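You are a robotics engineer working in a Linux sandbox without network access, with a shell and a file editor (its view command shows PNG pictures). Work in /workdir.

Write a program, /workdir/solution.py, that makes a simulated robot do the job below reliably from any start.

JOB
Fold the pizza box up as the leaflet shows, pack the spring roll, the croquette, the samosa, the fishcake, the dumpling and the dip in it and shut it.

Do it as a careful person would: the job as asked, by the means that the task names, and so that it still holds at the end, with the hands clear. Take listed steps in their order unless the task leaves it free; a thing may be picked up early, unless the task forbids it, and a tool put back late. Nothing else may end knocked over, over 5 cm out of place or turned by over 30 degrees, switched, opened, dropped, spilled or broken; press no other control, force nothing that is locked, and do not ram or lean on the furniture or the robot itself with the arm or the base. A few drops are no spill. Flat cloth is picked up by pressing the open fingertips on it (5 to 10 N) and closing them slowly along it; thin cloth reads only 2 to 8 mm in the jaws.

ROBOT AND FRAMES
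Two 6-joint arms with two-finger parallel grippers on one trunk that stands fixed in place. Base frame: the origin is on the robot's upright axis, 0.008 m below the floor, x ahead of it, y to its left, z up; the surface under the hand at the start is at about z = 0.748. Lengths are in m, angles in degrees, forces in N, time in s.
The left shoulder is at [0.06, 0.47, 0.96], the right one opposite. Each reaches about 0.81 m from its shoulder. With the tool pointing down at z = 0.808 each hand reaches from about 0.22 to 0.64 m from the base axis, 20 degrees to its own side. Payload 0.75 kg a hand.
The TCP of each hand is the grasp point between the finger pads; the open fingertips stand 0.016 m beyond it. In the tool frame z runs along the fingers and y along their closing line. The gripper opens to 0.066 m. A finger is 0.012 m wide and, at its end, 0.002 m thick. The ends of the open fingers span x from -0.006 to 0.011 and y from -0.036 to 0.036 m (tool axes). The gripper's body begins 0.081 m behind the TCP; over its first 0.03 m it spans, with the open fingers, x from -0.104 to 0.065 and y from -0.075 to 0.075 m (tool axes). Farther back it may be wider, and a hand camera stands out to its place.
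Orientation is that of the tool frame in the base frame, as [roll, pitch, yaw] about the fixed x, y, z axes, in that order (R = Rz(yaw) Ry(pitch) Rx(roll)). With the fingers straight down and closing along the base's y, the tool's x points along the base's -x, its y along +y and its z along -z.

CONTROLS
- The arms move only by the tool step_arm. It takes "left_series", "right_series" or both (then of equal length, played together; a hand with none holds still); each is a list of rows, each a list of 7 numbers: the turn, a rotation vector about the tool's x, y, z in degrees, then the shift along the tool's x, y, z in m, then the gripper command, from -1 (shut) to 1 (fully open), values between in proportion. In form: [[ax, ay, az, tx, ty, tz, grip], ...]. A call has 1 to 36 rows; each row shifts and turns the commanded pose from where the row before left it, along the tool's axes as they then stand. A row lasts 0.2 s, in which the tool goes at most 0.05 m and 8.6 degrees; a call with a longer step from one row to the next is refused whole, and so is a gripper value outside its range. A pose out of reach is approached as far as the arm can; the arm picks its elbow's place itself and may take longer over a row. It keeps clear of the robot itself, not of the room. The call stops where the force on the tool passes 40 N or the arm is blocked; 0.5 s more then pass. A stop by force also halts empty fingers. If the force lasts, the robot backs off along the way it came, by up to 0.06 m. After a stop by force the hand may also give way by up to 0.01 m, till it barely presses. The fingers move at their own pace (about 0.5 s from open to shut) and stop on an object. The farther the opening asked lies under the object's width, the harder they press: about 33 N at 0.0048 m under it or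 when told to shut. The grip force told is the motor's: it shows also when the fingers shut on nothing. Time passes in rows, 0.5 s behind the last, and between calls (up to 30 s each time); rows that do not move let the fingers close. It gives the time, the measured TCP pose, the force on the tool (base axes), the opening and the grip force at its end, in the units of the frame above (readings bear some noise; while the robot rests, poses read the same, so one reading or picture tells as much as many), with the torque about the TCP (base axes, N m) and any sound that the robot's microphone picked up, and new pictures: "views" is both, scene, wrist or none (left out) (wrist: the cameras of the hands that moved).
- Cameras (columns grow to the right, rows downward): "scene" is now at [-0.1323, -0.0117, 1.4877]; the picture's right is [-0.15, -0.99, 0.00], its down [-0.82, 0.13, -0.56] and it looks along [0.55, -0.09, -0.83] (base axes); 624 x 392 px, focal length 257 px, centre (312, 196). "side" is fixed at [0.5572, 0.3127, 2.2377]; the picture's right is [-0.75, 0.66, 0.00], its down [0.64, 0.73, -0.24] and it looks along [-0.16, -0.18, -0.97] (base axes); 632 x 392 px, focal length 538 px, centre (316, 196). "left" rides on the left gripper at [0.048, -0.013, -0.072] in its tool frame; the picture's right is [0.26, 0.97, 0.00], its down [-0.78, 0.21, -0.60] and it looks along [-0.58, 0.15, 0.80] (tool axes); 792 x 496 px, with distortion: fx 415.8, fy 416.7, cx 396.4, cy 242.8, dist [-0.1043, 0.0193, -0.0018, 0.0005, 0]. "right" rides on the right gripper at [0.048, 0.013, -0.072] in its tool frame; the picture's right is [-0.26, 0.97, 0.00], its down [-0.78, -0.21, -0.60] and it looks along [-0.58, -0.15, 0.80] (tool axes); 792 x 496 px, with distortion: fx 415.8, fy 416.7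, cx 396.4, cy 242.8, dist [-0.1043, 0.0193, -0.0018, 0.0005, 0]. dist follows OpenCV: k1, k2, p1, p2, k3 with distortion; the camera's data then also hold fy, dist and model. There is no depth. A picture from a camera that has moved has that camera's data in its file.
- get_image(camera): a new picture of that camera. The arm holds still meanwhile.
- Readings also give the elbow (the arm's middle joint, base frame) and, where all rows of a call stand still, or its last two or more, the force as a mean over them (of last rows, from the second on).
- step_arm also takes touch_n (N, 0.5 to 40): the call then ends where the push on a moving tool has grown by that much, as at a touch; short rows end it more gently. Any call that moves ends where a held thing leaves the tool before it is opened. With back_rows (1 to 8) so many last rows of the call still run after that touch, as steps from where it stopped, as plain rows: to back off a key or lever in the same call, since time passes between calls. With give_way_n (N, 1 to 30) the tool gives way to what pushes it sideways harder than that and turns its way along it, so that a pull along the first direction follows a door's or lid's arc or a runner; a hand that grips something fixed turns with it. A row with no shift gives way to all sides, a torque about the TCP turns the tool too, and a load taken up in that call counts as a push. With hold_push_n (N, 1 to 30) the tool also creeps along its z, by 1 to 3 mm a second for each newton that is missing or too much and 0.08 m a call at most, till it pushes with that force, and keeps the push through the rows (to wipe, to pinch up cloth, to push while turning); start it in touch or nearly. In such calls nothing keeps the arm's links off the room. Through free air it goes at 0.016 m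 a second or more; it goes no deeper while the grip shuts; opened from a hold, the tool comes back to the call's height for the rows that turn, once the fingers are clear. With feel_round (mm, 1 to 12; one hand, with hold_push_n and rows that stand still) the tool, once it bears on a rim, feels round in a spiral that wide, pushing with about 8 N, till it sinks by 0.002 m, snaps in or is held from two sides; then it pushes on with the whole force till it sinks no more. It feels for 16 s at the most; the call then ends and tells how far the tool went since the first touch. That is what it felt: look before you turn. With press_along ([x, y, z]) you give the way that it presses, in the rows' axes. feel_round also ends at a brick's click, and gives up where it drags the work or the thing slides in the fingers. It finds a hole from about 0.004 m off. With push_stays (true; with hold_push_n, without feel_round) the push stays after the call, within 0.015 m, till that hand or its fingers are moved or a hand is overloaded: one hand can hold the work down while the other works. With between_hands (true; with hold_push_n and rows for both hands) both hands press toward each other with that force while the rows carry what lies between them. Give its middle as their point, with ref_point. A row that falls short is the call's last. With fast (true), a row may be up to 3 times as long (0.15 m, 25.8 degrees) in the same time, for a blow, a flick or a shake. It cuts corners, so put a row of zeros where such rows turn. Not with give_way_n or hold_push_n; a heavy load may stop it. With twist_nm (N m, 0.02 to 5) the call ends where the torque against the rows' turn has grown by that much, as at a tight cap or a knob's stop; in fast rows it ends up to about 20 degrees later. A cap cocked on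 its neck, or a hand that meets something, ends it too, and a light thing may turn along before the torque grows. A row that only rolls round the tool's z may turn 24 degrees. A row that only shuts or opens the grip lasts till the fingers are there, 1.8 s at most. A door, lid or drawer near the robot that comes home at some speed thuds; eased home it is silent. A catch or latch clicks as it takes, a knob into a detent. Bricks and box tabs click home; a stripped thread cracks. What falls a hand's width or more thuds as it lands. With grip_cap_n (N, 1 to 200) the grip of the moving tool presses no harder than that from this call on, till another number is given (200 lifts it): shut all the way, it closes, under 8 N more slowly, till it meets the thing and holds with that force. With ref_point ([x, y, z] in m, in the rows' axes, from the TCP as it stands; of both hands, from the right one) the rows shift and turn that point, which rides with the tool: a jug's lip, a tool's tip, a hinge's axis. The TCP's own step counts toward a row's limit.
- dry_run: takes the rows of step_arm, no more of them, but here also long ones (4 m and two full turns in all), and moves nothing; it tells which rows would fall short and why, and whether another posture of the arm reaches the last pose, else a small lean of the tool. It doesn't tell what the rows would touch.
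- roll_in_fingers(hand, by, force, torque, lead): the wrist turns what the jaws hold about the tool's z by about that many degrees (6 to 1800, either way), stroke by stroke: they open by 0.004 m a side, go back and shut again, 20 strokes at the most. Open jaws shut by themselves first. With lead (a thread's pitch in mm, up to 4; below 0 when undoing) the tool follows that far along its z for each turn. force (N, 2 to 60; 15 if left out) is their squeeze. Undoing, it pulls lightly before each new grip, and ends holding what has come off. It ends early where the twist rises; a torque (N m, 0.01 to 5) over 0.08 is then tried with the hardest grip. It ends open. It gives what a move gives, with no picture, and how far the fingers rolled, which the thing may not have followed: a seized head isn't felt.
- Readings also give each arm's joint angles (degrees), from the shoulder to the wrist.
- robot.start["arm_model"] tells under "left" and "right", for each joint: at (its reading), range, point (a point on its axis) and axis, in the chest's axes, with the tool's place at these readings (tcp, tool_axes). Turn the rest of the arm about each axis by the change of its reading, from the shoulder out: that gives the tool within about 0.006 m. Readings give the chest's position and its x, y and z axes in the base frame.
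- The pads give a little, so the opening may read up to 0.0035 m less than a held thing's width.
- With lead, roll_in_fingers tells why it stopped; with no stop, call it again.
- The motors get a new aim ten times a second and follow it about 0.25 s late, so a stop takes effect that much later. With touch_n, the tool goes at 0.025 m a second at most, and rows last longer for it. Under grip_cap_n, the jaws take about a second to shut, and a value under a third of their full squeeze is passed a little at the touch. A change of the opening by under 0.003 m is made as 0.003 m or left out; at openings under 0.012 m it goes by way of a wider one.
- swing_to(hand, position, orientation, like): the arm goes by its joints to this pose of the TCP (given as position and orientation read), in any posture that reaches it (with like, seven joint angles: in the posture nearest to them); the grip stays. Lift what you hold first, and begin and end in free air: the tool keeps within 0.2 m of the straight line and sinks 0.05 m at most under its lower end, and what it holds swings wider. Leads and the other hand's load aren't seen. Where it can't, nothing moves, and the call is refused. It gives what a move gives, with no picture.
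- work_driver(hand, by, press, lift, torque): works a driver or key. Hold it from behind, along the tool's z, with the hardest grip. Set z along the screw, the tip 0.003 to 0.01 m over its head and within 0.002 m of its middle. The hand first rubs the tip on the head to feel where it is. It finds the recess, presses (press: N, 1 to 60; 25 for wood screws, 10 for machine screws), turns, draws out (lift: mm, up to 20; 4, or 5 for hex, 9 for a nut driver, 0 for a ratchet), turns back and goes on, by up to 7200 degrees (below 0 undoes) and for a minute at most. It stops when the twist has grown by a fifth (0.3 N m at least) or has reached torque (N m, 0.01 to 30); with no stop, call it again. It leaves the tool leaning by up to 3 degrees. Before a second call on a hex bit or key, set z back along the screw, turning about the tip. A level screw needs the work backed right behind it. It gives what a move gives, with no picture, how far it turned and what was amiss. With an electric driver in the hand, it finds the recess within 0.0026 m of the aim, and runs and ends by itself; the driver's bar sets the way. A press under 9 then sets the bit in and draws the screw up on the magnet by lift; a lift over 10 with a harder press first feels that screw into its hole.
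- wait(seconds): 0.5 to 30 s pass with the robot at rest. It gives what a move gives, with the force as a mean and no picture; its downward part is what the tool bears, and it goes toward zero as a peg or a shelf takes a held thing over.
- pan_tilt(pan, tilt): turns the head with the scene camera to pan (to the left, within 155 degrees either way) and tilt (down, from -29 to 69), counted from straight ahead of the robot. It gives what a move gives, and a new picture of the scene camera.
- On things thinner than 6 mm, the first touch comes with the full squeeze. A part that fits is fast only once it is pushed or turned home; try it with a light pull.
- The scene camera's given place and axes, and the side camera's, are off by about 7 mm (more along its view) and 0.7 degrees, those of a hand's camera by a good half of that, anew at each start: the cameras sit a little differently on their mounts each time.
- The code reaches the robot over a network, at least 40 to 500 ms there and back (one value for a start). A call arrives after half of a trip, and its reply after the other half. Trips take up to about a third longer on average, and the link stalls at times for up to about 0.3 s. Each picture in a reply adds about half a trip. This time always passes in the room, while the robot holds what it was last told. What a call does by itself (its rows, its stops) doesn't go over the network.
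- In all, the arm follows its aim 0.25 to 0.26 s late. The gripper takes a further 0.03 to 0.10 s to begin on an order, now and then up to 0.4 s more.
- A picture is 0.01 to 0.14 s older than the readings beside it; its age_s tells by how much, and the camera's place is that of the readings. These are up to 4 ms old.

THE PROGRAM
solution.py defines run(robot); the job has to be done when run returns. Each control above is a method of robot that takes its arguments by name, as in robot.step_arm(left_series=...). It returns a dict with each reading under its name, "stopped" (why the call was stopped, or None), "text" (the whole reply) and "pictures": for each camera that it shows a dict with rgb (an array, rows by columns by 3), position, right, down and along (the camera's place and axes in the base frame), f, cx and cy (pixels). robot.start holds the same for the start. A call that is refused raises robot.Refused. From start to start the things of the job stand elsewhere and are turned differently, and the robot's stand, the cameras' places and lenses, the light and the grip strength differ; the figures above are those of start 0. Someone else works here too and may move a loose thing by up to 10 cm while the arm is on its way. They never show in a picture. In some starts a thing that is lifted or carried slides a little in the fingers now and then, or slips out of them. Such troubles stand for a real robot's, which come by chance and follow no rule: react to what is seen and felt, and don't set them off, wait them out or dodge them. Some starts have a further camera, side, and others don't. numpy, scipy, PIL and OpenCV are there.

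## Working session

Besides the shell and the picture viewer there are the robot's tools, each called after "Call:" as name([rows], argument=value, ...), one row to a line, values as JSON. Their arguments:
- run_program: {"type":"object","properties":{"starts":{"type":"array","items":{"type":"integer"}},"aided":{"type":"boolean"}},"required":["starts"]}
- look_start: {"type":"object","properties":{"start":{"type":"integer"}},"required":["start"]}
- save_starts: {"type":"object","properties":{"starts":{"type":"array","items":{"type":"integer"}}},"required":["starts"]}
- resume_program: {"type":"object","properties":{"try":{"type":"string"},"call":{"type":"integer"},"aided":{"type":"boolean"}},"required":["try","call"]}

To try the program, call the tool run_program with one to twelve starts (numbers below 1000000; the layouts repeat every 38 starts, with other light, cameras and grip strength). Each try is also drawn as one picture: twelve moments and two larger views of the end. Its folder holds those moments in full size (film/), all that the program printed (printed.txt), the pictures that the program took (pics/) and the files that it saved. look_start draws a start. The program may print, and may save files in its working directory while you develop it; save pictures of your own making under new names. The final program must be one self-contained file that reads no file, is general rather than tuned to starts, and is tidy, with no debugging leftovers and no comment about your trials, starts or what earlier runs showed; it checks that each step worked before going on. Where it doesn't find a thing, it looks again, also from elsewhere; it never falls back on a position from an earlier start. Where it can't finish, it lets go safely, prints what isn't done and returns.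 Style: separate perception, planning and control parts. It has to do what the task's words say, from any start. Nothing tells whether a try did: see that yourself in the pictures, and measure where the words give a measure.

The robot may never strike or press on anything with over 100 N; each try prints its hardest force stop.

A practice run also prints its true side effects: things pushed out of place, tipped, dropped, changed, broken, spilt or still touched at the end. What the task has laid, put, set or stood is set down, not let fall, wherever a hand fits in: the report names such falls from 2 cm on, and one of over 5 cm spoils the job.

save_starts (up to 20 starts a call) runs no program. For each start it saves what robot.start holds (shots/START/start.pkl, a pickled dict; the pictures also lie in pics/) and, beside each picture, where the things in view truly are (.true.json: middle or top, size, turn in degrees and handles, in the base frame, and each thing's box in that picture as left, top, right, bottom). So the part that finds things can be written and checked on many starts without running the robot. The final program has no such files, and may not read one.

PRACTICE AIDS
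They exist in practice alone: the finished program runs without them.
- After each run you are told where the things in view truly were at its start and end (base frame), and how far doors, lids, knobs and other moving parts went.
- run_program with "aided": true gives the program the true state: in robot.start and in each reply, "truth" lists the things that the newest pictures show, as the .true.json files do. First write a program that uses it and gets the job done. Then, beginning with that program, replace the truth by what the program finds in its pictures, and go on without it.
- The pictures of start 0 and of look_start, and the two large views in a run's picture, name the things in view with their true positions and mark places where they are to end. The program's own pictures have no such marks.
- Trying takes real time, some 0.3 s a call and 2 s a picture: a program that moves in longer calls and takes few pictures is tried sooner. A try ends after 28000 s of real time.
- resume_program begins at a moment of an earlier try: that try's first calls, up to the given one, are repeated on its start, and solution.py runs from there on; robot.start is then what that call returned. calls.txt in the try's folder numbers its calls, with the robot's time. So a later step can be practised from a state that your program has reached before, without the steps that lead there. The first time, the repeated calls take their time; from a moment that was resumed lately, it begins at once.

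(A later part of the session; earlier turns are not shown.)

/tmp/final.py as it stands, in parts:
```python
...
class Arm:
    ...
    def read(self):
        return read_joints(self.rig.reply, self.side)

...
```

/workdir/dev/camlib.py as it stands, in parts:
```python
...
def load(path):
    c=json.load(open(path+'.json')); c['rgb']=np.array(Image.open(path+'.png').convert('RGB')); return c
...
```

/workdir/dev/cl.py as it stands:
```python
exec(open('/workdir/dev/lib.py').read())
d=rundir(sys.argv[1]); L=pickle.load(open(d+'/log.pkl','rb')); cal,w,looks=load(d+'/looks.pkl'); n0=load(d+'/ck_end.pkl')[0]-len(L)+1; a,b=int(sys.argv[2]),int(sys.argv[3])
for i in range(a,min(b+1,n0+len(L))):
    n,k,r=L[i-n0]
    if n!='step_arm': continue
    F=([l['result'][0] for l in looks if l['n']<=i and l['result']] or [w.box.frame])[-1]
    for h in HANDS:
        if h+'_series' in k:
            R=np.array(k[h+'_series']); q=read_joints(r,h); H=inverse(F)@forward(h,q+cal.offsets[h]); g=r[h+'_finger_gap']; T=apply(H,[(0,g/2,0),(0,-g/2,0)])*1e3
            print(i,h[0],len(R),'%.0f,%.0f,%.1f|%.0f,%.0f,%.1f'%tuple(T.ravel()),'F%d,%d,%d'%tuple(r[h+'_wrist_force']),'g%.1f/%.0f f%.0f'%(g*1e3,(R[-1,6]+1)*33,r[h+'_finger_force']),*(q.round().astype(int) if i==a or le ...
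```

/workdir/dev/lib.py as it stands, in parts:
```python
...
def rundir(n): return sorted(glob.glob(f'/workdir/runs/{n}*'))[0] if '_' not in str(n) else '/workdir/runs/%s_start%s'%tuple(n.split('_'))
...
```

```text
truly, at the start (base frame, m): pizza box middle [0.437, 0.231, 0.744], turned -9.0 degrees; spring roll middle [0.666, -0.233, 0.765], turned 96.0 degrees; pizza box inside top [0.437, 0.233, 0.746], turned -9.0 degrees; croquette middle [0.596, -0.196, 0.766], turned 87.0 degrees; samosa middle [0.585, -0.282, 0.763], turned 102.0 degrees; fishcake middle [0.516, -0.194, 0.762], turned 92.0 degrees; dumpling middle [0.504, -0.279, 0.766], turned 84.0 degrees; dip middle [0.433, -0.242, 0.768], turned 107.0 degrees; pizza box left front ear middle [0.292, 0.119, 0.744], turned to -0.0 degrees (shut 90.0, open 0.0); chopping board middle [0.548, -0.237, 0.748], turned 92.0 degrees; pizza box inner wall middle [0.408, 0.044, 0.744], turned to 0.0 degrees (shut 90.0, open 0.0); pizza box wall top middle [0.413, 0.072, 0.744], turned to -0.0 degrees (shut 90.0, open 0.0); pizza box front wall middle [0.417, 0.1, 0.744], turned to -0.0 degrees (shut 90.0, open 0.0); pizza box left side middle [0.311, 0.25, 0.744], turned to 0.0 degrees (shut 90.0, open 0.0); pizza box right front ear middle [0.543, 0.081, 0.744], turned to -0.0 degrees (shut 90.0, open 0.0); pizza box right side middle [0.563, 0.212, 0.744], turned to 0.0 degrees (shut 90.0, open 0.0)
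truly, at the end (base frame, m): pizza box middle [0.343, 0.082, 0.744], turned -1.0 degrees; spring roll middle [0.292, 0.116, 0.758], turned -91.0 degrees; pizza box inside top [0.343, 0.083, 0.746], turned -1.0 degrees; croquette middle [0.398, 0.105, 0.759], turned 86.0 degrees; samosa middle [0.345, 0.13, 0.756], turned 146.0 degrees; fishcake middle [0.345, 0.078, 0.755], turned 90.0 degrees; dumpling middle [0.383, 0.028, 0.759], turned 79.0 degrees; dip middle [0.303, 0.036, 0.761], turned 107.0 degrees; pizza box left back ear middle [0.272, 0.186, 0.77], turned to 89.5 degrees (shut 90.0, open 0.0); pizza box back wall middle [0.345, 0.189, 0.77], turned to 88.2 degrees (shut 90.0, open 0.0); pizza box right back ear middle [0.418, 0.184, 0.77], turned to 89.5 degrees (shut 90.0, open 0.0); pizza box lid middle [0.343, 0.088, 0.793], turned to 93.0 degrees (shut 90.0, open 0.0); chopping board middle [0.548, -0.237, 0.748], turned 92.0 degrees; pizza box left lid wing middle [0.247, 0.086, 0.773], turned to 93.0 degrees (shut 90.0, open 0.0)
truly, parts that move: pizza box left front ear turns from 90 (shut) to 0 (open) degrees: -0 at the start, -5.8 to 158.3 on the way, 89.6 at the end; pizza box inner wall turns from 90 (shut) to 0 (open) degrees: 0 at the start, 0 to 109.5 on the way, 89.6 at the end; pizza box wall top turns from 90 (shut) to 0 (open) degrees: -0 at the start, -0 to 96.9 on the way, 89.6 at the end; pizza box front wall turns from 90 (shut) to 0 (open) degrees: -0 at the start, -3 to 91.4 on the way, 89.4 at the end; pizza box left side turns from 90 (shut) to 0 (open) degrees: 0 at the start, -0.1 to 138.2 on the way, 90 at the end; pizza box right front ear turns from 90 (shut) to 0 (open) degrees: -0 at the start, -11.9 to 153.4 on the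 way, 89.6 at the end; pizza box right side turns from 90 (shut) to 0 (open) degrees: 0 at the start, 0 to 140.9 on the way, 90.5 at the end; pizza box left back ear turns from 90 (shut) to 0 (open) degrees: 0 at the start, -5.7 to 158.9 on the way, 89.5 at the end

start 443: the program ran to its end; ended at 2044 s after 979 calls; force stops 0; side effects: none; picture: runs/104_start443/film.png
truly, at the start (base frame, m): pizza box middle [0.348, 0.246, 0.736], turned -7.0 degrees; spring roll middle [0.386, -0.098, 0.756], turned -180.0 degrees; pizza box inside top [0.348, 0.247, 0.737], turned -7.0 degrees; croquette middle [0.342, -0.163, 0.757], turned 171.0 degrees; samosa middle [0.426, -0.183, 0.755], turned -174.0 degrees; fishcake middle [0.331, -0.242, 0.753], turned 176.0 degrees; dumpling middle [0.415, -0.263, 0.757], turned 168.0 degrees; dip middle [0.37, -0.33, 0.76], turned -169.0 degrees; chopping board middle [0.378, -0.215, 0.739], turned 176.0 degrees; pizza box wall top middle [0.327, 0.086, 0.736], turned to -0.0 degrees (shut 90.0, open 0.0); pizza box front wall middle [0.331, 0.115, 0.736], turned to -0.0 degrees (shut 90.0, open 0.0); pizza box inner wall middle [0.324, 0.058, 0.736], turned to 0.0 degrees (shut 90.0, open 0.0); pizza box right front ear middle [0.457, 0.098, 0.736], turned to -0.0 degrees (shut 90.0, open 0.0); pizza box left front ear middle [0.205, 0.13, 0.736], turned to -0.0 degrees (shut 90.0, open 0.0); pizza box right side middle [0.474, 0.23, 0.736], turned to 0.0 degrees (shut 90.0, open 0.0); pizza box leaflet middle [0.634, 0.126, 0.867], turned -90.0 degrees
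truly, at the end (base frame, m): pizza box middle [0.35, 0.107, 0.736], turned -16.0 degrees; spring roll middle [0.312, 0.156, 0.749], turned 68.0 degrees; pizza box inside top [0.35, 0.108, 0.737], turned -16.0 degrees; croquette middle [0.405, 0.108, 0.75], turned -106.0 degrees; samosa middle [0.366, 0.154, 0.748], turned 133.0 degrees; fishcake middle [0.346, 0.097, 0.746], turned 161.0 degrees; dumpling middle [0.373, 0.046, 0.75], turned -179.0 degrees; dip middle [0.297, 0.065, 0.753], turned -154.0 degrees; pizza box left back ear middle [0.308, 0.226, 0.762], turned to 89.7 degrees (shut 90.0, open 0.0); pizza box back wall middle [0.38, 0.21, 0.762], turned to 87.4 degrees (shut 90.0, open 0.0); chopping board middle [0.378, -0.215, 0.739], turned 176.0 degrees; pizza box left lid wing middle [0.259, 0.136, 0.77], turned to 93.4 degrees (shut 90.0, open 0.0); pizza box right back ear middle [0.449, 0.186, 0.762], turned to 89.7 degrees (shut 90.0, open 0.0); pizza box left side middle [0.252, 0.135, 0.762], turned to 89.6 degrees (shut 90.0, open 0.0); pizza box lid middle [0.352, 0.114, 0.79], turned to 90.8 degrees (shut 90.0, open 0.0)
truly, parts that move: pizza box wall top turns from 90 (shut) to 0 (open) degrees: -0 at the start, -0.1 to 97.7 on the way, 89.3 at the end; pizza box front wall turns from 90 (shut) to 0 (open) degrees: -0 at the start, -1.7 to 91.3 on the way, 89.4 at the end; pizza box inner wall turns from 90 (shut) to 0 (open) degrees: 0 at the start, 0 to 108.4 on the way, 89.9 at the end; pizza box right front ear turns from 90 (shut) to 0 (open) degrees: -0 at the start, -13.6 to 157.5 on the way, 89.6 at the end; pizza box left front ear turns from 90 (shut) to 0 (open) degrees: -0 at the start, -5 to 157.7 on the way, 89.6 at the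 end; pizza box right side turns from 90 (shut) to 0 (open) degrees: 0 at the start, 0 to 141.4 on the way, 89.5 at the end; pizza box left side turns from 90 (shut) to 0 (open) degrees: 0 at the start, -0.1 to 137.8 on the way, 89.6 at the end; pizza box back wall turns from 90 (shut) to 0 (open) degrees: -0 at the start, -2.4 to 90.6 on the way, 87.4 at the end

start 444: the program ran to its end; ended at 2001 s after 936 calls; force stops 1, the hardest at 40 N; side effects: none; picture: runs/104_start444/film.png
truly, at the start (base frame, m): pizza box middle [0.399, 0.163, 0.745], turned -16.0 degrees; spring roll middle [0.489, -0.131, 0.765], turned -173.0 degrees; pizza box inside top [0.4, 0.164, 0.746], turned -16.0 degrees; croquette middle [0.453, -0.201, 0.766], turned 178.0 degrees; samosa middle [0.539, -0.212, 0.764], turned -167.0 degrees; fishcake middle [0.452, -0.282, 0.762], turned -177.0 degrees; dumpling middle [0.537, -0.292, 0.766], turned 175.0 degrees; dip middle [0.501, -0.364, 0.769], turned -162.0 degrees; pizza box front wall middle [0.362, 0.036, 0.745], turned to -0.0 degrees (shut 90.0, open 0.0); pizza box wall top middle [0.354, 0.008, 0.745], turned to -0.0 degrees (shut 90.0, open 0.0); pizza box inner wall middle [0.346, -0.019, 0.745], turned to 0.0 degrees (shut 90.0, open 0.0); pizza box left front ear middle [0.24, 0.071, 0.745], turned to -0.0 degrees (shut 90.0, open 0.0); pizza box left side middle [0.277, 0.198, 0.745], turned to 0.0 degrees (shut 90.0, open 0.0); pizza box right front ear middle [0.484, 0.0, 0.745], turned to -0.0 degrees (shut 90.0, open 0.0); pizza box right side middle [0.521, 0.127, 0.745], turned to 0.0 degrees (shut 90.0, open 0.0); chopping board middle [0.495, -0.249, 0.748], turned -177.0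 degrees
truly, at the end (base frame, m): pizza box middle [0.364, 0.065, 0.745], turned 0.0 degrees; croquette middle [0.418, 0.09, 0.759], turned 87.0 degrees; samosa middle [0.366, 0.118, 0.757], turned 149.0 degrees; fishcake middle [0.365, 0.062, 0.755], turned -178.0 degrees; dumpling middle [0.403, 0.023, 0.759], turned 174.0 degrees; dip middle [0.328, 0.021, 0.762], turned -164.0 degrees; pizza box left back ear middle [0.291, 0.169, 0.77], turned to 89.5 degrees (shut 90.0, open 0.0); pizza box back wall middle [0.364, 0.173, 0.771], turned to 87.9 degrees (shut 90.0, open 0.0); chopping board middle [0.495, -0.249, 0.748], turned -177.0 degrees; pizza box right back ear middle [0.437, 0.168, 0.771], turned to 89.5 degrees (shut 90.0, open 0.0)
truly, parts that move: pizza box front wall turns from 90 (shut) to 0 (open) degrees: -0 at the start, -0 to 91.4 on the way, 89.4 at the end; pizza box wall top turns from 90 (shut) to 0 (open) degrees: -0 at the start, -0.1 to 97.6 on the way, 89.6 at the end; pizza box inner wall turns from 90 (shut) to 0 (open) degrees: 0 at the start, 0 to 109.1 on the way, 89.6 at the end; pizza box left front ear turns from 90 (shut) to 0 (open) degrees: -0 at the start, -4.2 to 158.6 on the way, 89.6 at the end; pizza box left side turns from 90 (shut) to 0 (open) degrees: 0 at the start, -0.1 to 137.3 on the way, 90 at the end; pizza box right front ear turns from 90 (shut) to 0 (open) degrees: -0 at the start, -10.6 to 157.7 on the way, 89.6 at the end; pizza box right side turns from 90 (shut) to 0 (open) degrees: 0 at the start, -0.1 to 141 on the way, 89.5 at the end; pizza box back wall turns from 90 (shut) to 0 (open) degrees: -0 at the start, -2.4 to 90.6 on the way, 87.9 at the end
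Trying to fold the sides up: the left arm was stopped in row 6 (left hand): the force on the tool passed its limit at 40 N (the readings are from after the stop); the commanded pose is now the measured one

start 445: the program ran to its end; ended at 2144 s after 1046 calls; force stops 0; side effects: none; picture: runs/104_start445/film.png
truly, at the start (base frame, m): pizza box middle [0.288, 0.146, 0.741], turned 20.0 degrees; spring roll middle [0.538, -0.299, 0.761], turned 39.0 degrees; pizza box inside top [0.287, 0.148, 0.742], turned 20.0 degrees; croquette middle [0.532, -0.22, 0.762], turned 30.0 degrees; samosa middle [0.453, -0.257, 0.76], turned 45.0 degrees; fishcake middle [0.49, -0.152, 0.758], turned 35.0 degrees; dumpling middle [0.412, -0.188, 0.762], turned 27.0 degrees; dip middle [0.405, -0.108, 0.765], turned 50.0 degrees; chopping board middle [0.47, -0.202, 0.744], turned 35.0 degrees; pizza box front wall middle [0.334, 0.023, 0.741], turned to -0.0 degrees (shut 90.0, open 0.0); pizza box wall top middle [0.344, -0.005, 0.741], turned to -0.0 degrees (shut 90.0, open 0.0); pizza box right front ear middle [0.453, 0.067, 0.741], turned to -0.0 degrees (shut 90.0, open 0.0); pizza box inner wall middle [0.354, -0.031, 0.741], turned to 0.0 degrees (shut 90.0, open 0.0); pizza box right side middle [0.407, 0.191, 0.741], turned to 0.0 degrees (shut 90.0, open 0.0); pizza box left front ear middle [0.215, -0.022, 0.741], turned to 0.0 degrees (shut 90.0, open 0.0); pizza box left side middle [0.169, 0.102, 0.741], turned to 0.0 degrees (shut 90.0, open 0.0)
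truly, at the end (base frame, m): pizza box middle [0.318, 0.086, 0.741], turned -8.0 degrees; spring roll middle [0.273, 0.129, 0.754], turned 83.0 degrees; pizza box inside top [0.318, 0.088, 0.742], turned -8.0 degrees; croquette middle [0.374, 0.099, 0.755], turned 76.0 degrees; samosa middle [0.329, 0.152, 0.753], turned -6.0 degrees; fishcake middle [0.313, 0.082, 0.751], turned 26.0 degrees; dumpling middle [0.348, 0.034, 0.755], turned 18.0 degrees; dip middle [0.274, 0.048, 0.758], turned 42.0 degrees; pizza box back wall middle [0.333, 0.193, 0.766], turned to 87.5 degrees (shut 90.0, open 0.0); pizza box right back ear middle [0.405, 0.178, 0.767], turned to 89.6 degrees (shut 90.0, open 0.0); chopping board middle [0.472, -0.204, 0.744], turned 34.0 degrees; pizza box lid middle [0.319, 0.094, 0.793], turned to 91.7 degrees (shut 90.0, open 0.0); pizza box left lid wing middle [0.223, 0.103, 0.773], turned to 92.1 degrees (shut 90.0, open 0.0); pizza box leaflet middle [0.627, 0.25, 0.872], turned -80.0 degrees; pizza box left side middle [0.217, 0.101, 0.766], turned to 89.4 degrees (shut 90.0, open 0.0)
truly, parts that move: pizza box front wall turns from 90 (shut) to 0 (open) degrees: -0 at the start, -1.9 to 91.3 on the way, 89.4 at the end; pizza box wall top turns from 90 (shut) to 0 (open) degrees: -0 at the start, -0.1 to 98.2 on the way, 89.2 at the end; pizza box right front ear turns from 90 (shut) to 0 (open) degrees: -0 at the start, -8.5 to 158.4 on the way, 89.6 at the end; pizza box inner wall turns from 90 (shut) to 0 (open) degrees: 0 at the start, -0.1 to 107.5 on the way, 90 at the end; pizza box right side turns from 90 (shut) to 0 (open) degrees: 0 at the start, -0.1 to 140 on the way, 89.6 at the end; pizza box left front ear turns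 from 90 (shut) to 0 (open) degrees: 0 at the start, -5.1 to 157.9 on the way, 89.6 at the end; pizza box left side turns from 90 (shut) to 0 (open) degrees: 0 at the start, -0.1 to 137.9 on the way, 89.4 at the end; pizza box back wall turns from 90 (shut) to 0 (open) degrees: -0 at the start, -2 to 90.6 on the way, 87.5 at the end

start 446: the program ran to its end; ended at 1880 s after 959 calls; force stops 0; side effects: none; picture: runs/104_start446/film.png
truly, at the start (base frame, m): pizza box middle [0.429, 0.052, 0.737], turned -6.0 degrees; spring roll middle [0.372, -0.303, 0.758], turned -76.0 degrees; pizza box inside top [0.429, 0.054, 0.739], turned -6.0 degrees; croquette middle [0.446, -0.33, 0.758], turned -85.0 degrees; samosa middle [0.445, -0.243, 0.756], turned -70.0 degrees; fishcake middle [0.526, -0.321, 0.755], turned -80.0 degrees; dumpling middle [0.525, -0.235, 0.759], turned -88.0 degrees; dip middle [0.601, -0.262, 0.761], turned -65.0 degrees; pizza box left front ear middle [0.288, -0.066, 0.737], turned to -0.0 degrees (shut 90.0, open 0.0); pizza box left side middle [0.302, 0.066, 0.737], turned to 0.0 degrees (shut 90.0, open 0.0); chopping board middle [0.488, -0.282, 0.741], turned -80.0 degrees; pizza box front wall middle [0.414, -0.08, 0.737], turned to -0.0 degrees (shut 90.0, open 0.0); pizza box wall top middle [0.411, -0.108, 0.737], turned to -0.0 degrees (shut 90.0, open 0.0); pizza box inner wall middle [0.408, -0.137, 0.737], turned to 0.0 degrees (shut 90.0, open 0.0); pizza box left back ear middle [0.317, 0.197, 0.737], turned to 0.0 degrees (shut 90.0, open 0.0); pizza box back wall middle [0.443, 0.183, 0.737], turned to -0.0 degrees (shut 90.0, open 0.0)
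truly, at the end (base frame, m): pizza box middle [0.367, 0.063, 0.737], turned 0.0 degrees; spring roll middle [0.316, 0.103, 0.751], turned -90.0 degrees; pizza box inside top [0.367, 0.064, 0.739], turned 0.0 degrees; croquette middle [0.423, 0.077, 0.751], turned -98.0 degrees; samosa middle [0.366, 0.126, 0.749], turned -28.0 degrees; fishcake middle [0.37, 0.058, 0.748], turned -81.0 degrees; dumpling middle [0.405, 0.012, 0.752], turned -120.0 degrees; dip middle [0.326, 0.018, 0.754], turned -66.0 degrees; pizza box left back ear middle [0.295, 0.166, 0.763], turned to 89.5 degrees (shut 90.0, open 0.0); chopping board middle [0.489, -0.284, 0.741], turned -80.0 degrees; pizza box back wall middle [0.368, 0.17, 0.763], turned to 87.9 degrees (shut 90.0, open 0.0); pizza box right back ear middle [0.441, 0.166, 0.763], turned to 89.5 degrees (shut 90.0, open 0.0)
truly, parts that move: pizza box left front ear turns from 90 (shut) to 0 (open) degrees: -0 at the start, -5.6 to 157.3 on the way, 89.6 at the end; pizza box left side turns from 90 (shut) to 0 (open) degrees: 0 at the start, 0 to 138.2 on the way, 89.7 at the end; pizza box front wall turns from 90 (shut) to 0 (open) degrees: -0 at the start, -0.3 to 91.3 on the way, 89.4 at the end; pizza box wall top turns from 90 (shut) to 0 (open) degrees: -0 at the start, -0.1 to 98.5 on the way, 88.8 at the end; pizza box inner wall turns from 90 (shut) to 0 (open) degrees: 0 at the start, -0.1 to 108.5 on the way, 90.4 at the end; pizza box left back ear turns from 90 (shut) to 0 (open) degrees: 0 at the start, -5.9 to 158.5 on the way, 89.5 at the end; pizza box back wall turns from 90 (shut) to 0 (open) degrees: -0 at the start, -1.4 to 90.6 on the way, 87.9 at the end; pizza box right front ear turns from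 90 (shut) to 0 (open) degrees: -0 at the start, -12.9 to 156.3 on the way, 89.6 at the end

start 447: the program ran to its end; ended at 1897 s after 962 calls; force stops 0; side effects: none; picture: runs/104_start447/film.png
truly, at the start (base frame, m): pizza box middle [0.435, 0.151, 0.738], turned -13.0 degrees; spring roll middle [0.685, -0.272, 0.758], turned 102.0 degrees; pizza box inside top [0.436, 0.152, 0.739], turned -13.0 degrees; croquette middle [0.612, -0.242, 0.759], turned 93.0 degrees; samosa middle [0.61, -0.329, 0.756], turned 108.0 degrees; fishcake middle [0.532, -0.249, 0.755], turned 98.0 degrees; dumpling middle [0.53, -0.335, 0.759], turned 90.0 degrees; dip middle [0.455, -0.306, 0.762], turned 113.0 degrees; pizza box front wall middle [0.405, 0.022, 0.738], turned to -0.0 degrees (shut 90.0, open 0.0); pizza box wall top middle [0.398, -0.006, 0.738], turned to -0.0 degrees (shut 90.0, open 0.0); pizza box left front ear middle [0.281, 0.051, 0.738], turned to -0.0 degrees (shut 90.0, open 0.0); pizza box inner wall middle [0.392, -0.034, 0.738], turned to 0.0 degrees (shut 90.0, open 0.0); pizza box left side middle [0.312, 0.18, 0.738], turned to 0.0 degrees (shut 90.0, open 0.0); pizza box right front ear middle [0.528, -0.008, 0.738], turned to -0.0 degrees (shut 90.0, open 0.0); pizza box right side middle [0.559, 0.121, 0.738], turned to 0.0 degrees (shut 90.0, open 0.0); pizza box back wall middle [0.466, 0.279, 0.738], turned to -0.0 degrees (shut 90.0, open 0.0)
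truly, at the end (base frame, m): pizza box middle [0.371, 0.047, 0.738], turned 0.0 degrees; spring roll middle [0.318, 0.083, 0.751], turned -89.0 degrees; croquette middle [0.421, 0.067, 0.752], turned 89.0 degrees; samosa middle [0.372, 0.093, 0.749], turned 150.0 degrees; fishcake middle [0.371, 0.04, 0.748], turned 98.0 degrees; dumpling middle [0.409, -0.007, 0.752], turned 91.0 degrees; dip middle [0.335, 0.003, 0.755], turned 112.0 degrees; pizza box left back ear middle [0.298, 0.15, 0.763], turned to 89.6 degrees (shut 90.0, open 0.0); pizza box back wall middle [0.371, 0.154, 0.763], turned to 89.5 degrees (shut 90.0, open 0.0); pizza box right back ear middle [0.444, 0.15, 0.763], turned to 90.4 degrees (shut 90.0, open 0.0); chopping board middle [0.568, -0.289, 0.741], turned 98.0 degrees
truly, parts that move: pizza box front wall turns from 90 (shut) to 0 (open) degrees: -0 at the start, -0 to 91.3 on the way, 89.4 at the end; pizza box wall top turns from 90 (shut) to 0 (open) degrees: -0 at the start, -0.1 to 97.3 on the way, 90.2 at the end; pizza box left front ear turns from 90 (shut) to 0 (open) degrees: -0 at the start, -5.3 to 158.3 on the way, 89.6 at the end; pizza box inner wall turns from 90 (shut) to 0 (open) degrees: 0 at the start, 0 to 108.5 on the way, 89 at the end; pizza box left side turns from 90 (shut) to 0 (open) degrees: 0 at the start, 0 to 138 on the way, 89.7 at the end; pizza box right front ear turns from 90 (shut) to 0 (open) degrees: -0 at the start, -16.1 to 159.1 on the way, 89.6 at the end; pizza box right side turns from 90 (shut) to 0 (open) degrees: 0 at the start, -0.1 to 142.5 on the way, 89.5 at the end; pizza box back wall turns from 90 (shut) to 0 (open) degrees: -0 at the start, -1.5 to 90.6 on the way, 89.5 at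 the end

start 448: the program ran to its end; ended at 1931 s after 996 calls; force stops 0; side effects: none; picture: runs/104_start448/film.png
truly, at the start (base frame, m): pizza box middle [0.316, 0.162, 0.739], turned 10.0 degrees; spring roll middle [0.434, -0.255, 0.759], turned -64.0 degrees; pizza box inside top [0.316, 0.164, 0.74], turned 10.0 degrees; croquette middle [0.512, -0.267, 0.76], turned -73.0 degrees; samosa middle [0.494, -0.181, 0.757], turned -58.0 degrees; fishcake middle [0.588, -0.241, 0.756], turned -68.0 degrees; dumpling middle [0.571, -0.157, 0.76], turned -76.0 degrees; dip middle [0.651, -0.168, 0.763], turned -53.0 degrees; pizza box front wall middle [0.339, 0.032, 0.739], turned to -0.0 degrees (shut 90.0, open 0.0); chopping board middle [0.544, -0.211, 0.742], turned -68.0 degrees; pizza box left front ear middle [0.214, 0.01, 0.739], turned to -0.0 degrees (shut 90.0, open 0.0); pizza box wall top middle [0.344, 0.004, 0.739], turned to -0.0 degrees (shut 90.0, open 0.0); pizza box left side middle [0.191, 0.14, 0.739], turned to 0.0 degrees (shut 90.0, open 0.0); pizza box inner wall middle [0.349, -0.024, 0.739], turned to 0.0 degrees (shut 90.0, open 0.0); pizza box right front ear middle [0.464, 0.054, 0.739], turned to -0.0 degrees (shut 90.0, open 0.0); pizza box right side middle [0.441, 0.184, 0.739], turned to 0.0 degrees (shut 90.0, open 0.0)
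truly, at the end (base frame, m): pizza box middle [0.353, 0.067, 0.739], turned 0.0 degrees; spring roll middle [0.301, 0.104, 0.752], turned 94.0 degrees; croquette middle [0.406, 0.083, 0.753], turned -94.0 degrees; samosa middle [0.354, 0.128, 0.75], turned -30.0 degrees; fishcake middle [0.35, 0.057, 0.749], turned -69.0 degrees; dumpling middle [0.391, 0.011, 0.753], turned -76.0 degrees; dip middle [0.315, 0.015, 0.756], turned -48.0 degrees; pizza box left back ear middle [0.281, 0.171, 0.764], turned to 89.5 degrees (shut 90.0, open 0.0); pizza box back wall middle [0.354, 0.174, 0.764], turned to 87.6 degrees (shut 90.0, open 0.0); pizza box right back ear middle [0.427, 0.17, 0.764], turned to 89.5 degrees (shut 90.0, open 0.0)
truly, parts that move: pizza box front wall turns from 90 (shut) to 0 (open) degrees: -0 at the start, -2.5 to 91.3 on the way, 89.4 at the end; pizza box left front ear turns from 90 (shut) to 0 (open) degrees: -0 at the start, -6.2 to 157.5 on the way, 89.6 at the end; pizza box wall top turns from 90 (shut) to 0 (open) degrees: -0 at the start, -0.1 to 97.5 on the way, 89.5 at the end; pizza box left side turns from 90 (shut) to 0 (open) degrees: 0 at the start, -0.1 to 138.4 on the way, 89.9 at the end; pizza box inner wall turns from 90 (shut) to 0 (open) degrees: 0 at the start, 0 to 108.9 on the way, 89.7 at the end; pizza box right front ear turns from 90 (shut) to 0 (open) degrees: -0 at the start, -11.7 to 156.5 on the way, 89.6 at the end; pizza box right side turns from 90 (shut) to 0 (open) degrees: 0 at the start, -0.1 to 141.5 on the way, 89.7 at the end; pizza box back wall turns from 90 (shut) to 0 (open) degrees: -0 at the start, -0.8 to 90.6 on the way, 87.6 at the end

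start 449: the program ran to its end; ended at 1968 s after 902 calls; force stops 0; side effects: none; picture: runs/104_start449/film.png
truly, at the start (base frame, m): pizza box middle [0.406, 0.104, 0.734], turned -2.0 degrees; spring roll middle [0.353, -0.173, 0.755], turned -171.0 degrees; pizza box inside top [0.406, 0.106, 0.736], turned -2.0 degrees; croquette middle [0.319, -0.244, 0.756], turned -180.0 degrees; samosa middle [0.406, -0.251, 0.753], turned -165.0 degrees; fishcake middle [0.321, -0.324, 0.752], turned -175.0 degrees; dumpling middle [0.407, -0.332, 0.756], turned 177.0 degrees; dip middle [0.373, -0.405, 0.758], turned -160.0 degrees; pizza box left front ear middle [0.275, -0.024, 0.734], turned to -0.0 degrees (shut 90.0, open 0.0); pizza box left side middle [0.279, 0.108, 0.734], turned to 0.0 degrees (shut 90.0, open 0.0); pizza box front wall middle [0.402, -0.028, 0.734], turned to -0.0 degrees (shut 90.0, open 0.0); pizza box wall top middle [0.401, -0.057, 0.734], turned to -0.0 degrees (shut 90.0, open 0.0); pizza box inner wall middle [0.4, -0.086, 0.734], turned to 0.0 degrees (shut 90.0, open 0.0); pizza box left back ear middle [0.284, 0.24, 0.734], turned to 0.0 degrees (shut 90.0, open 0.0); pizza box right front ear middle [0.529, -0.033, 0.734], turned to -0.0 degrees (shut 90.0, open 0.0); chopping board middle [0.363, -0.291, 0.738], turned -175.0 degrees
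truly, at the end (base frame, m): pizza box middle [0.416, 0.015, 0.734], turned 1.0 degrees; spring roll middle [0.363, 0.053, 0.748], turned 97.0 degrees; croquette middle [0.47, 0.035, 0.749], turned 91.0 degrees; samosa middle [0.417, 0.06, 0.746], turned 152.0 degrees; fishcake middle [0.417, 0.007, 0.745], turned -176.0 degrees; dumpling middle [0.455, -0.035, 0.749], turned 177.0 degrees; dip middle [0.378, -0.033, 0.751], turned -161.0 degrees; chopping board middle [0.364, -0.291, 0.738], turned -175.0 degrees; pizza box left back ear middle [0.341, 0.116, 0.76], turned to 92.2 degrees (shut 90.0, open 0.0); pizza box back wall middle [0.414, 0.122, 0.76], turned to 88.0 degrees (shut 90.0, open 0.0); pizza box wall top middle [0.418, -0.089, 0.785], turned to 89.6 degrees (shut 90.0, open 0.0)
truly, parts that move: pizza box left front ear turns from 90 (shut) to 0 (open) degrees: -0 at the start, -4.1 to 158 on the way, 89.6 at the end; pizza box left side turns from 90 (shut) to 0 (open) degrees: 0 at the start, -0.1 to 137.2 on the way, 89.8 at the end; pizza box front wall turns from 90 (shut) to 0 (open) degrees: -0 at the start, -0.3 to 91.2 on the way, 89.4 at the end; pizza box wall top turns from 90 (shut) to 0 (open) degrees: -0 at the start, -0.1 to 98.4 on the way, 89.6 at the end; pizza box inner wall turns from 90 (shut) to 0 (open) degrees: 0 at the start, 0 to 108.6 on the way, 89.6 at the end; pizza box left back ear turns from 90 (shut) to 0 (open) degrees: 0 at the start, -4 to 158.6 on the way, 92.2 at the end; pizza box right front ear turns from 90 (shut) to 0 (open) degrees: -0 at the start, -12.6 to 158.5 on the way, 89.6 at the end; pizza box right side turns from 90 (shut) to 0 (open) degrees: 0 at the start, 0 to 141.2 on the way,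 89.7 at the end

start 450: the program ran to its end; ended at 1914 s after 911 calls; force stops 1, the hardest at 40 N; side effects: none; picture: runs/104_start450/film.png
truly, at the start (base frame, m): pizza box middle [0.393, 0.086, 0.749], turned 20.0 degrees; spring roll middle [0.42, -0.275, 0.77], turned -93.0 degrees; pizza box inside top [0.392, 0.087, 0.751], turned 20.0 degrees; croquette middle [0.482, -0.323, 0.771], turned -102.0 degrees; samosa middle [0.507, -0.24, 0.768], turned -87.0 degrees; fishcake middle [0.561, -0.338, 0.767], turned -97.0 degrees; dumpling middle [0.586, -0.255, 0.771], turned -105.0 degrees; dip middle [0.651, -0.304, 0.773], turned -82.0 degrees; pizza box left side middle [0.273, 0.043, 0.749], turned to 0.0 degrees (shut 90.0, open 0.0); pizza box front wall middle [0.437, -0.039, 0.749], turned to -0.0 degrees (shut 90.0, open 0.0); pizza box left front ear middle [0.318, -0.082, 0.749], turned to -0.0 degrees (shut 90.0, open 0.0); pizza box wall top middle [0.447, -0.066, 0.749], turned to -0.0 degrees (shut 90.0, open 0.0); pizza box inner wall middle [0.457, -0.093, 0.749], turned to 0.0 degrees (shut 90.0, open 0.0); pizza box back wall middle [0.349, 0.21, 0.749], turned to -0.0 degrees (shut 90.0, open 0.0); pizza box right side middle [0.513, 0.128, 0.749], turned to 0.0 degrees (shut 90.0, open 0.0); pizza box left back ear middle [0.229, 0.167, 0.749], turned to 0.0 degrees (shut 90.0, open 0.0)
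truly, at the end (base frame, m): pizza box middle [0.348, 0.074, 0.749], turned -2.0 degrees; spring roll middle [0.298, 0.11, 0.763], turned -87.0 degrees; pizza box inside top [0.348, 0.076, 0.751], turned -2.0 degrees; croquette middle [0.403, 0.091, 0.764], turned -95.0 degrees; samosa middle [0.36, 0.128, 0.761], turned -62.0 degrees; fishcake middle [0.347, 0.061, 0.76], turned -99.0 degrees; dumpling middle [0.385, 0.022, 0.764], turned -78.0 degrees; dip middle [0.31, 0.025, 0.766], turned -54.0 degrees; pizza box left back ear middle [0.279, 0.18, 0.775], turned to 90.4 degrees (shut 90.0, open 0.0); pizza box back wall middle [0.352, 0.182, 0.775], turned to 87.8 degrees (shut 90.0, open 0.0); pizza box right back ear middle [0.425, 0.174, 0.775], turned to 91.5 degrees (shut 90.0, open 0.0); chopping board middle [0.537, -0.289, 0.753], turned -97.0 degrees; pizza box lid middle [0.348, 0.081, 0.8], turned to 92.7 degrees (shut 90.0, open 0.0); pizza box left lid wing middle [0.252, 0.081, 0.779], turned to 93.1 degrees (shut 90.0, open 0.0)
truly, parts that move: pizza box left side turns from 90 (shut) to 0 (open) degrees: 0 at the start, 0 to 138 on the way, 89.8 at the end; pizza box front wall turns from 90 (shut) to 0 (open) degrees: -0 at the start, -3.2 to 91.3 on the way, 89.4 at the end; pizza box left front ear turns from 90 (shut) to 0 (open) degrees: -0 at the start, -5.3 to 159 on the way, 89.6 at the end; pizza box wall top turns from 90 (shut) to 0 (open) degrees: -0 at the start, -0 to 97.5 on the way, 89.2 at the end; pizza box inner wall turns from 90 (shut) to 0 (open) degrees: 0 at the start, 0 to 106.9 on the way, 90 at the end; pizza box back wall turns from 90 (shut) to 0 (open) degrees: -0 at the start, -0.6 to 90.6 on the way, 87.8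 at the end; pizza box right side turns from 90 (shut) to 0 (open) degrees: 0 at the start, -0.1 to 139.9 on the way, 89.5 at the end; pizza box left back ear turns from 90 (shut) to 0 (open) degrees: 0 at the start, -5.4 to 159.3 on the way, 90.4 at the end
Trying to fold the sides up: the right arm was stopped in row 2 (right hand): the force on the tool passed its limit at 40 N (the readings are from after the stop); the commanded pose is now the measured one
```

```bash
cd /workdir; export OMP_NUM_THREADS=1; cat ov.sh dev/fin.py; ./ov.sh 104 | cut -c1-220; grep -h "far lag\|winding" runs/104_*/out.txt | head -30; rm -f /tmp/m.png; python3 dev/fin.py 104
```

```text
#!/bin/bash
# ov.sh 085
for d in /workdir/runs/$1_start*; do echo "== ${d#*runs/} $(grep -E "CK" $d/out.txt | sed -E 's/\[([0-9]+)\] CK ([0-9a-z]+) .*/\2:\1/' | tr '\n' ' ')"; grep -E "EXC|HEARD|GAVE|NOTE" $d/out.txt | sed -E "s/\('([a-z_A-Z<>]+)', [0-9]+\)/\1/g; s/stopped in row//; s/the force on the tool passed its limit at//; s/\(the readings are from after the stop\)//; s/; the commanded pose.*//" | cut -c1-170 | head -${2:-8}; done
import cv2,glob,sys,os,numpy as np
ims=[]
for d in sorted(sum([glob.glob('/workdir/runs/%s*'%a) for a in sys.argv[1:]],[])):
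    im=cv2.imread(sorted(glob.glob(d+'/film/*'))[-1]); hsv=cv2.cvtColor(im,cv2.COLOR_BGR2HSV)
    m=cv2.blur(((hsv[...,0]>18)&(hsv[...,0]<28)&(hsv[...,1]>160)&(hsv[...,1]<215)).astype(np.float32),(41,41)); y,x=np.unravel_index(m.argmax(),m.shape)
    x=int(np.clip(x,110,530)); y=int(np.clip(y,80,320)); c=cv2.resize(im[y-80:y+80,x-110:x+110],None,fx=1.5,fy=1.5,interpolation=cv2.INTER_CUBIC)
    c=np.clip(c*(200/np.percentile(c,98)),0,255).astype(np.uint8); cv2.putText(c,d[-3:],(3,16),0,0.6,(0,255,255),1,16); ims.append(c)
while len(ims)%4: ims.append(ims[0]*0)
if os.path.exists('/tmp/m.png'): os.remove('/tmp/m.png')
cv2.imwrite('/tmp/m.png',np.vstack([np.hstack(ims[i:i+4]) for i in range(0,len(ims),4)]))
== 104_start439 0:64 1:518 2:640 3:714 4:767 5:804 6:823 7:843 8:871 9:896 10:921 11:946 12:969 13:991 14:1044 end:1044 
[108] EXC [fold_sides, pry_up, pry_once, lean_to, move, follow] Setback('the left arm was  6 (left hand):  40 N 
[161] EXC [fold_sides, pry_up, pry_once, lean_to, move] Setback("a pose is out of the left arm's reach")
[699] HEARD click, click
== 104_start440 0:64 1:573 2:698 3:768 4:833 5:871 6:889 7:909 8:961 9:1006 10:1053 11:1098 12:1126 13:1156 14:1210 end:1210 
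[342] EXC [fold_sides, pry_up, pry_once, lean_to, move] Setback("a pose is out of the left arm's reach")
[375] EXC [fold_sides, pry_up, pry_once, lean_to, move] Setback("a pose is out of the left arm's reach")
[405] EXC [fold_sides, pry_up, pry_once, lean_to, move] Setback("a pose is out of the left arm's reach")
[438] EXC [fold_sides, pry_up, pry_once, lean_to, move] Setback("a pose is out of the left arm's reach")
[565] NOTE left hand out of reach, approached as far as the arm can row 5 (row 5: the arm can't take that pose from this posture; short by 0.005 m and 2.0 degrees)
[566] NOTE left hand out of reach, approached as far as the arm can row 1 (row 1: the arm can't take that pose from this posture; short by 0.004 m and 6.0 degrees)
[755] HEARD click, click
== 104_start441 0:64 1:402 2:516 3:593 4:645 5:683 6:701 7:722 8:748 9:774 10:799 11:825 12:849 13:876 14:928 end:928 
[577] HEARD click, click
== 104_start442 0:64 1:421 2:537 3:608 4:659 5:696 6:713 7:736 8:792 9:818 10:843 11:869 12:896 13:917 14:973 end:973 
[595] HEARD click, click
[642] NOTE the left forearm leant on something, up to 6 N 
== 104_start443 0:64 1:409 2:539 3:620 4:670 5:707 6:725 7:746 8:775 9:801 10:848 11:876 12:898 13:923 14:979 end:979 
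[603] HEARD click, click
== 104_start444 0:64 1:382 2:497 3:578 4:629 5:686 6:704 7:725 8:757 9:784 10:810 11:832 12:854 13:875 14:936 end:936 
[108] EXC [fold_sides, pry_up, pry_once, lean_to, move, follow] Setback('the left arm was  6 (left hand):  40 N 
[563] HEARD click, click
== 104_start445 0:65 1:454 2:607 3:685 4:749 5:816 6:834 7:854 8:879 9:907 10:932 11:953 12:975 13:996 14:1046 end:1046 
[672] HEARD click, click
== 104_start446 0:64 1:396 2:502 3:597 4:649 5:687 6:709 7:739 8:764 9:793 10:818 11:842 12:872 13:906 14:959 end:959 
[581] HEARD click, click
== 104_start447 0:64 1:414 2:537 3:613 4:663 5:701 6:719 7:741 8:791 9:820 10:845 11:865 12:889 13:909 14:962 end:962 
[600] HEARD click, click
== 104_start448 0:64 1:427 2:555 3:627 4:682 5:716 6:758 7:780 8:807 9:830 10:856 11:883 12:908 13:939 14:996 end:996 
[611] HEARD click, click
[641] NOTE right hand out of reach, approached as far as the arm can row 2 (row 2: the arm would meet the robot's body; short by 0.009 m and 1.0 degrees)
[642] NOTE right hand out of reach, approached as far as the arm can row 1 (row 1: the arm would meet the robot's body; short by 0.017 m and 2.0 degrees)
[643] NOTE right hand out of reach, approached as far as the arm can row 1 (row 1: the arm would meet the robot's body; short by 0.022 m and 2.0 degrees)
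[644] NOTE right hand out of reach, approached as far as the arm can row 1 (row 1: the arm would meet the robot's body; short by 0.024 m and 3.0 degrees)
[645] NOTE right hand out of reach, approached as far as the arm can row 1 (row 1: the arm would meet the robot's body; short by 0.028 m and 3.0 degrees)
[658] NOTE right hand out of reach, approached as far as the arm can row 2 (row 2: the arm would meet the robot's body; short by 0.008 m and 1.0 degrees)
[659] NOTE right hand out of reach, approached as far as the arm can row 1 (row 1: the arm would meet the robot's body; short by 0.018 m and 2.0 degrees)
== 104_start449 0:64 1:382 2:485 3:558 4:628 5:662 6:681 7:702 8:727 9:756 10:778 11:802 12:828 13:853 14:902 end:902 
[546] HEARD click, click
== 104_start450 0:65 1:387 2:511 3:594 4:645 5:679 6:696 7:717 8:742 9:769 10:791 11:813 12:833 13:857 14:911 end:911 
[264] EXC [fold_sides, pry_up, pry_once, lean_to, move, follow] Setback('the right arm was  2 (right hand):  40 N 
[576] HEARD click, click
[577] NOTE left hand out of reach, approached as far as the arm can row 1 (row 1: the arm can't take that pose from this posture; short by 0.0 m and 3.0 degrees)
[353] winding path
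[353] winding path
[353] winding path
[353] winding path
[353] winding path
[353] winding path
[353] winding path
[353] winding path
[394] winding path
[394] winding path
[394] winding path
[394] winding path
[394] winding path
[394] winding path
[394] winding path
[394] winding path
```

View /tmp/m.png

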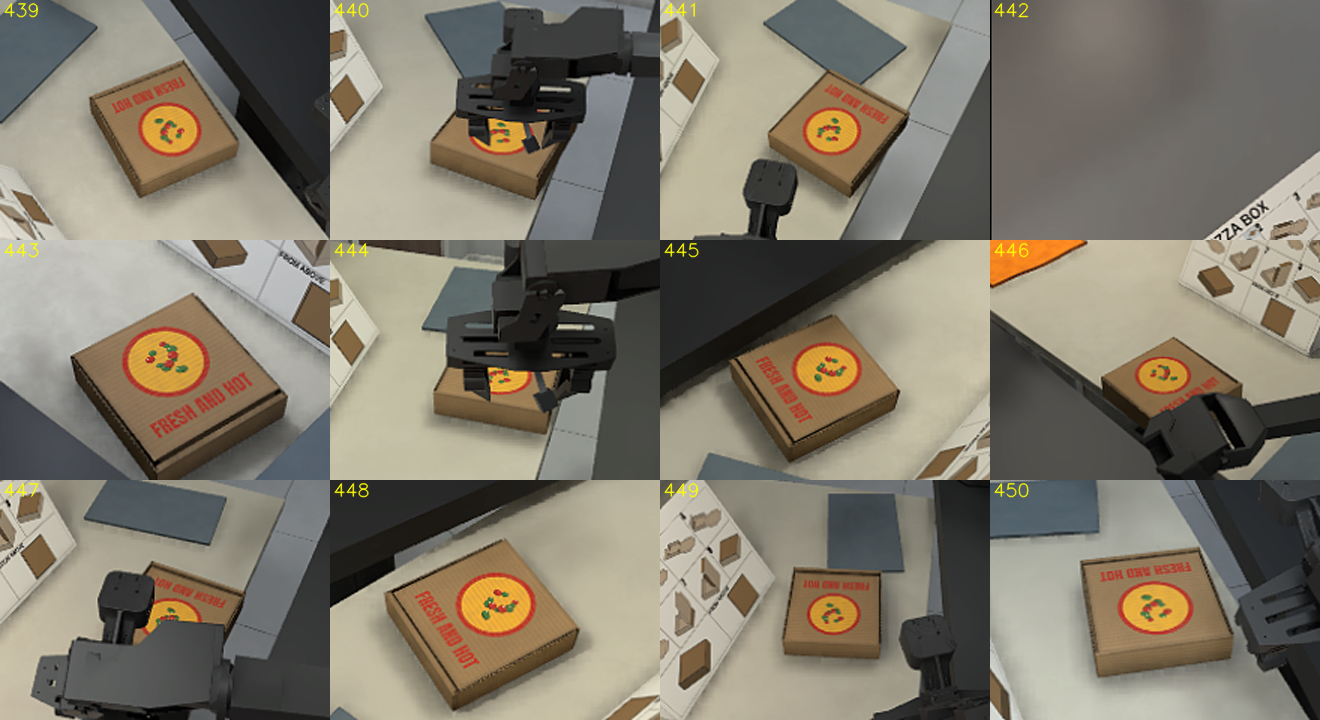

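```bash
cd /workdir; export OMP_NUM_THREADS=1; grep -v "winding" runs/104_start440/out.txt | awk -F'[][]' '$2>250 && $2<575' | cut -c1-150; python3 dev/cl.py 104_440 336 343 q;  python3 dev/cl.py 104_439 156 162 q; python3 - <<'E'
exec(open('dev/lib.py').read())
for s in '104_440','104_439': print(load(rundir(s)+'/ck_0.pkl')[1].rig.calibration.offsets)
E
```

```text
[257] look 14 box 472 219 y-12.9 ns=83
[257] MOVE l[ns,0,0,1] to 375 262 -8
[262] look 15 box 472 218 y-13.0
[277] look 16 box 376 261 y-8.2 ns=82
[282] look 17 box 376 258 y-8.4
[282] ready l[ffe,0,0,-1] l[fs,-0.1,-9,-1]
[295] [-2 g65.4 f7 F10][5 g65.1 f6 F12][13 g64.5 f4 F13][21 g56.7 f0 F6][29 g46.2 f0 F5][38 g36.3 f0 F5]
[303] look 18 box 376 258 y-8.5 ffe=3
[303] ready l[ffe,0,0,-1] l[fs,-0.1,-9,-1]
[316] [-2 g63.9 f6 F10][5 g63.3 f5 F12][13 g57.0 f6 F11][21 g57.0 f6 F10][29 g57.0 f5 F6][38 g53.7 f9 F8]
[324] look 19 box 376 264 y-8.9 ffe=24
[329] look 20 box 376 269 y-8.7
[329] ready l[fs,-0.1,-9,-1]
[342] EXC [('fold_sides', 2215), ('pry_up', 2197), ('pry_once', 2177), ('lean_to', 2156), ('move', 1810)] Setback("a pose is out of the left arm's rea
[355] look 21 box 376 264 y-8.1 fs=0
[360] look 22 box 378 266 y-8.1
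[360] ready l[fs,-0.1,-9,-1]
[365] blocked settle 2 4
[375] EXC [('fold_sides', 2215), ('pry_up', 2197), ('pry_once', 2177), ('lean_to', 2156), ('move', 1810)] Setback("a pose is out of the left arm's rea
[388] look 23 box 378 263 y-7.4 fs=0
[393] look 24 box 379 264 y-7.4
[393] ready l[fs,-0.1,-9,-1]
[405] EXC [('fold_sides', 2215), ('pry_up', 2197), ('pry_once', 2177), ('lean_to', 2156), ('move', 1810)] Setback("a pose is out of the left arm's rea
[418] look 25 box 374 262 y-7.2 fs=1
[423] look 26 box 376 264 y-7.2
[423] ready l[fs,-0.1,-9,-1]
[438] EXC [('fold_sides', 2215), ('pry_up', 2197), ('pry_once', 2177), ('lean_to', 2156), ('move', 1810)] Setback("a pose is out of the left arm's rea
[451] look 27 box 371 266 y-7.3 fs=0
[456] look 28 box 370 261 y-7.5
[456] ready l[fs,-0.1,-9,1]
[470] STOPPED stopped in row 6 (left hand): the held thing left the tool; the commanded pose is now the measured one
[474] [-3 g58.5 f12 F15][5 g56.1 f12 F15][13 g47.1 f4 F14][21 g36.3 f0 F15][29 g27.9 f0 F12][38 g24.3 f0 F12]
[482] look 29 box 366 265 y-8.9 fs=2
[482] ready l[fs,-0.1,-9,1]
[499] [-2 g62.1 f13 F17][5 g61.2 f13 F20][13 g60.3 f11 F19][21 g53.1 f6 F15][29 g46.8 f14 F17][38 g46.5 f13 F14]
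[507] look 30 box 367 273 y-11.7 fs=15
[512] look 31 box 367 274 y-11.6
[512] ready l[fs,-0.07,0,1]
[526] [-1 g60.6 f12 F18][6 g59.7 f11 F20][14 g58.5 f12 F21][22 g50.4 f5 F16][30 g46.2 f12 F17][38 g46.2 f13 F17]
[534] look 32 box 366 275 y-12.2 fs=30
[534] ready l[fs,-0.07,0,1]
[545] [-1 g52.2 f7 F21][6 g43.8 f4 F20][14 g34.2 f2 F23][22 g31.8 f3 F26][30 g31.5 f1 F16][38 g29.7 f0 F12]
[553] look 33 box 365 278 y-13.0 fs=56
[558] look 34 box 364 278 y-12.9
[558] ready l[fs,0,0,1]
[565] NOTE left hand out of reach, approached as far as the arm can row 5 (row 5: the arm can't take that pose from this posture; short by 0.005 m and
[566] NOTE left hand out of reach, approached as far as the arm can row 1 (row 1: the arm can't take that pose from this posture; short by 0.004 m and
[573] look 35 box 372 279 y-14.4 fs=85
[573] CK 1 t=985 real=1079
[573] MOVE l[ns,0,0,1] to 388 287 -8
336 l 3 91,-100,1.1|156,-110,-0.3 F0,3,21 g65.4/66 f0 -39 52 67 4 61 -109 
337 l 3 91,-100,1.1|155,-110,-1.8 F-1,4,20 g65.4/66 f0 -39 53 66 3 63 -109 
338 l 3 92,-100,1.3|152,-109,-1.0 F9,-5,16 g61.5/50 f13 -39 52 67 3 62 -109 
339 l 6 92,-100,1.4|150,-109,6.9 F9,-5,15 g59.1/52 f12 -40 47 77 7 50 -113 
340 l 6 92,-100,1.4|139,-107,12.3 F2,-1,19 g48.9/49 f0 -42 42 86 15 39 -120 
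341 l 6 94,-101,1.8|131,-107,16.0 F-2,2,18 g40.2/39 f0 -44 39 94 27 30 -133 
342 l 6 98,-102,2.3|123,-106,16.1 F-3,3,15 g28.8/30 f0 -47 38 100 49 23 -155 
343 r 3 -12,-700,296.6|53,-709,296.5 F1,0,0 g66.0/66 f0 -21 -27 125 33 87 -96 
156 l 3 87,70,1.5|152,69,-0.1 F0,0,20 g65.5/66 f0 -36 51 66 0 61 -119 
157 l 3 89,70,1.5|147,69,0.1 F3,0,14 g58.1/50 f10 -36 51 66 0 61 -120 
158 l 6 91,70,1.9|143,70,8.1 F6,-3,14 g52.2/48 f10 -38 46 77 5 49 -124 
159 l 6 94,70,2.4|137,71,13.3 F7,-4,12 g43.7/42 f6 -40 42 85 13 39 -132 
160 l 6 94,70,2.4|134,71,18.6 F4,-1,14 g43.3/34 f12 -42 39 92 25 30 -145 
161 l 6 97,69,2.7|134,69,24.1 F-1,0,14 g43.3/33 f12 -44 38 98 44 24 -164 
162 r 3 -54,-533,295.1|11,-535,294.6 F2,0,-1 g65.9/66 f0 -21 -24 122 34 91 -103 
{'left': array([ 1.772,  0.121, -0.396, -4.133,  1.705, -0.199]), 'right': array([-0.255, -0.107, -0.041,  1.744, -0.461, -2.533])}
{'left': array([ 0.555,  0.308, -0.13 , -0.89 ,  2.372,  1.03 ]), 'right': array([ 0.222, -0.287,  0.745,  0.059,  0.175, -1.148])}
```

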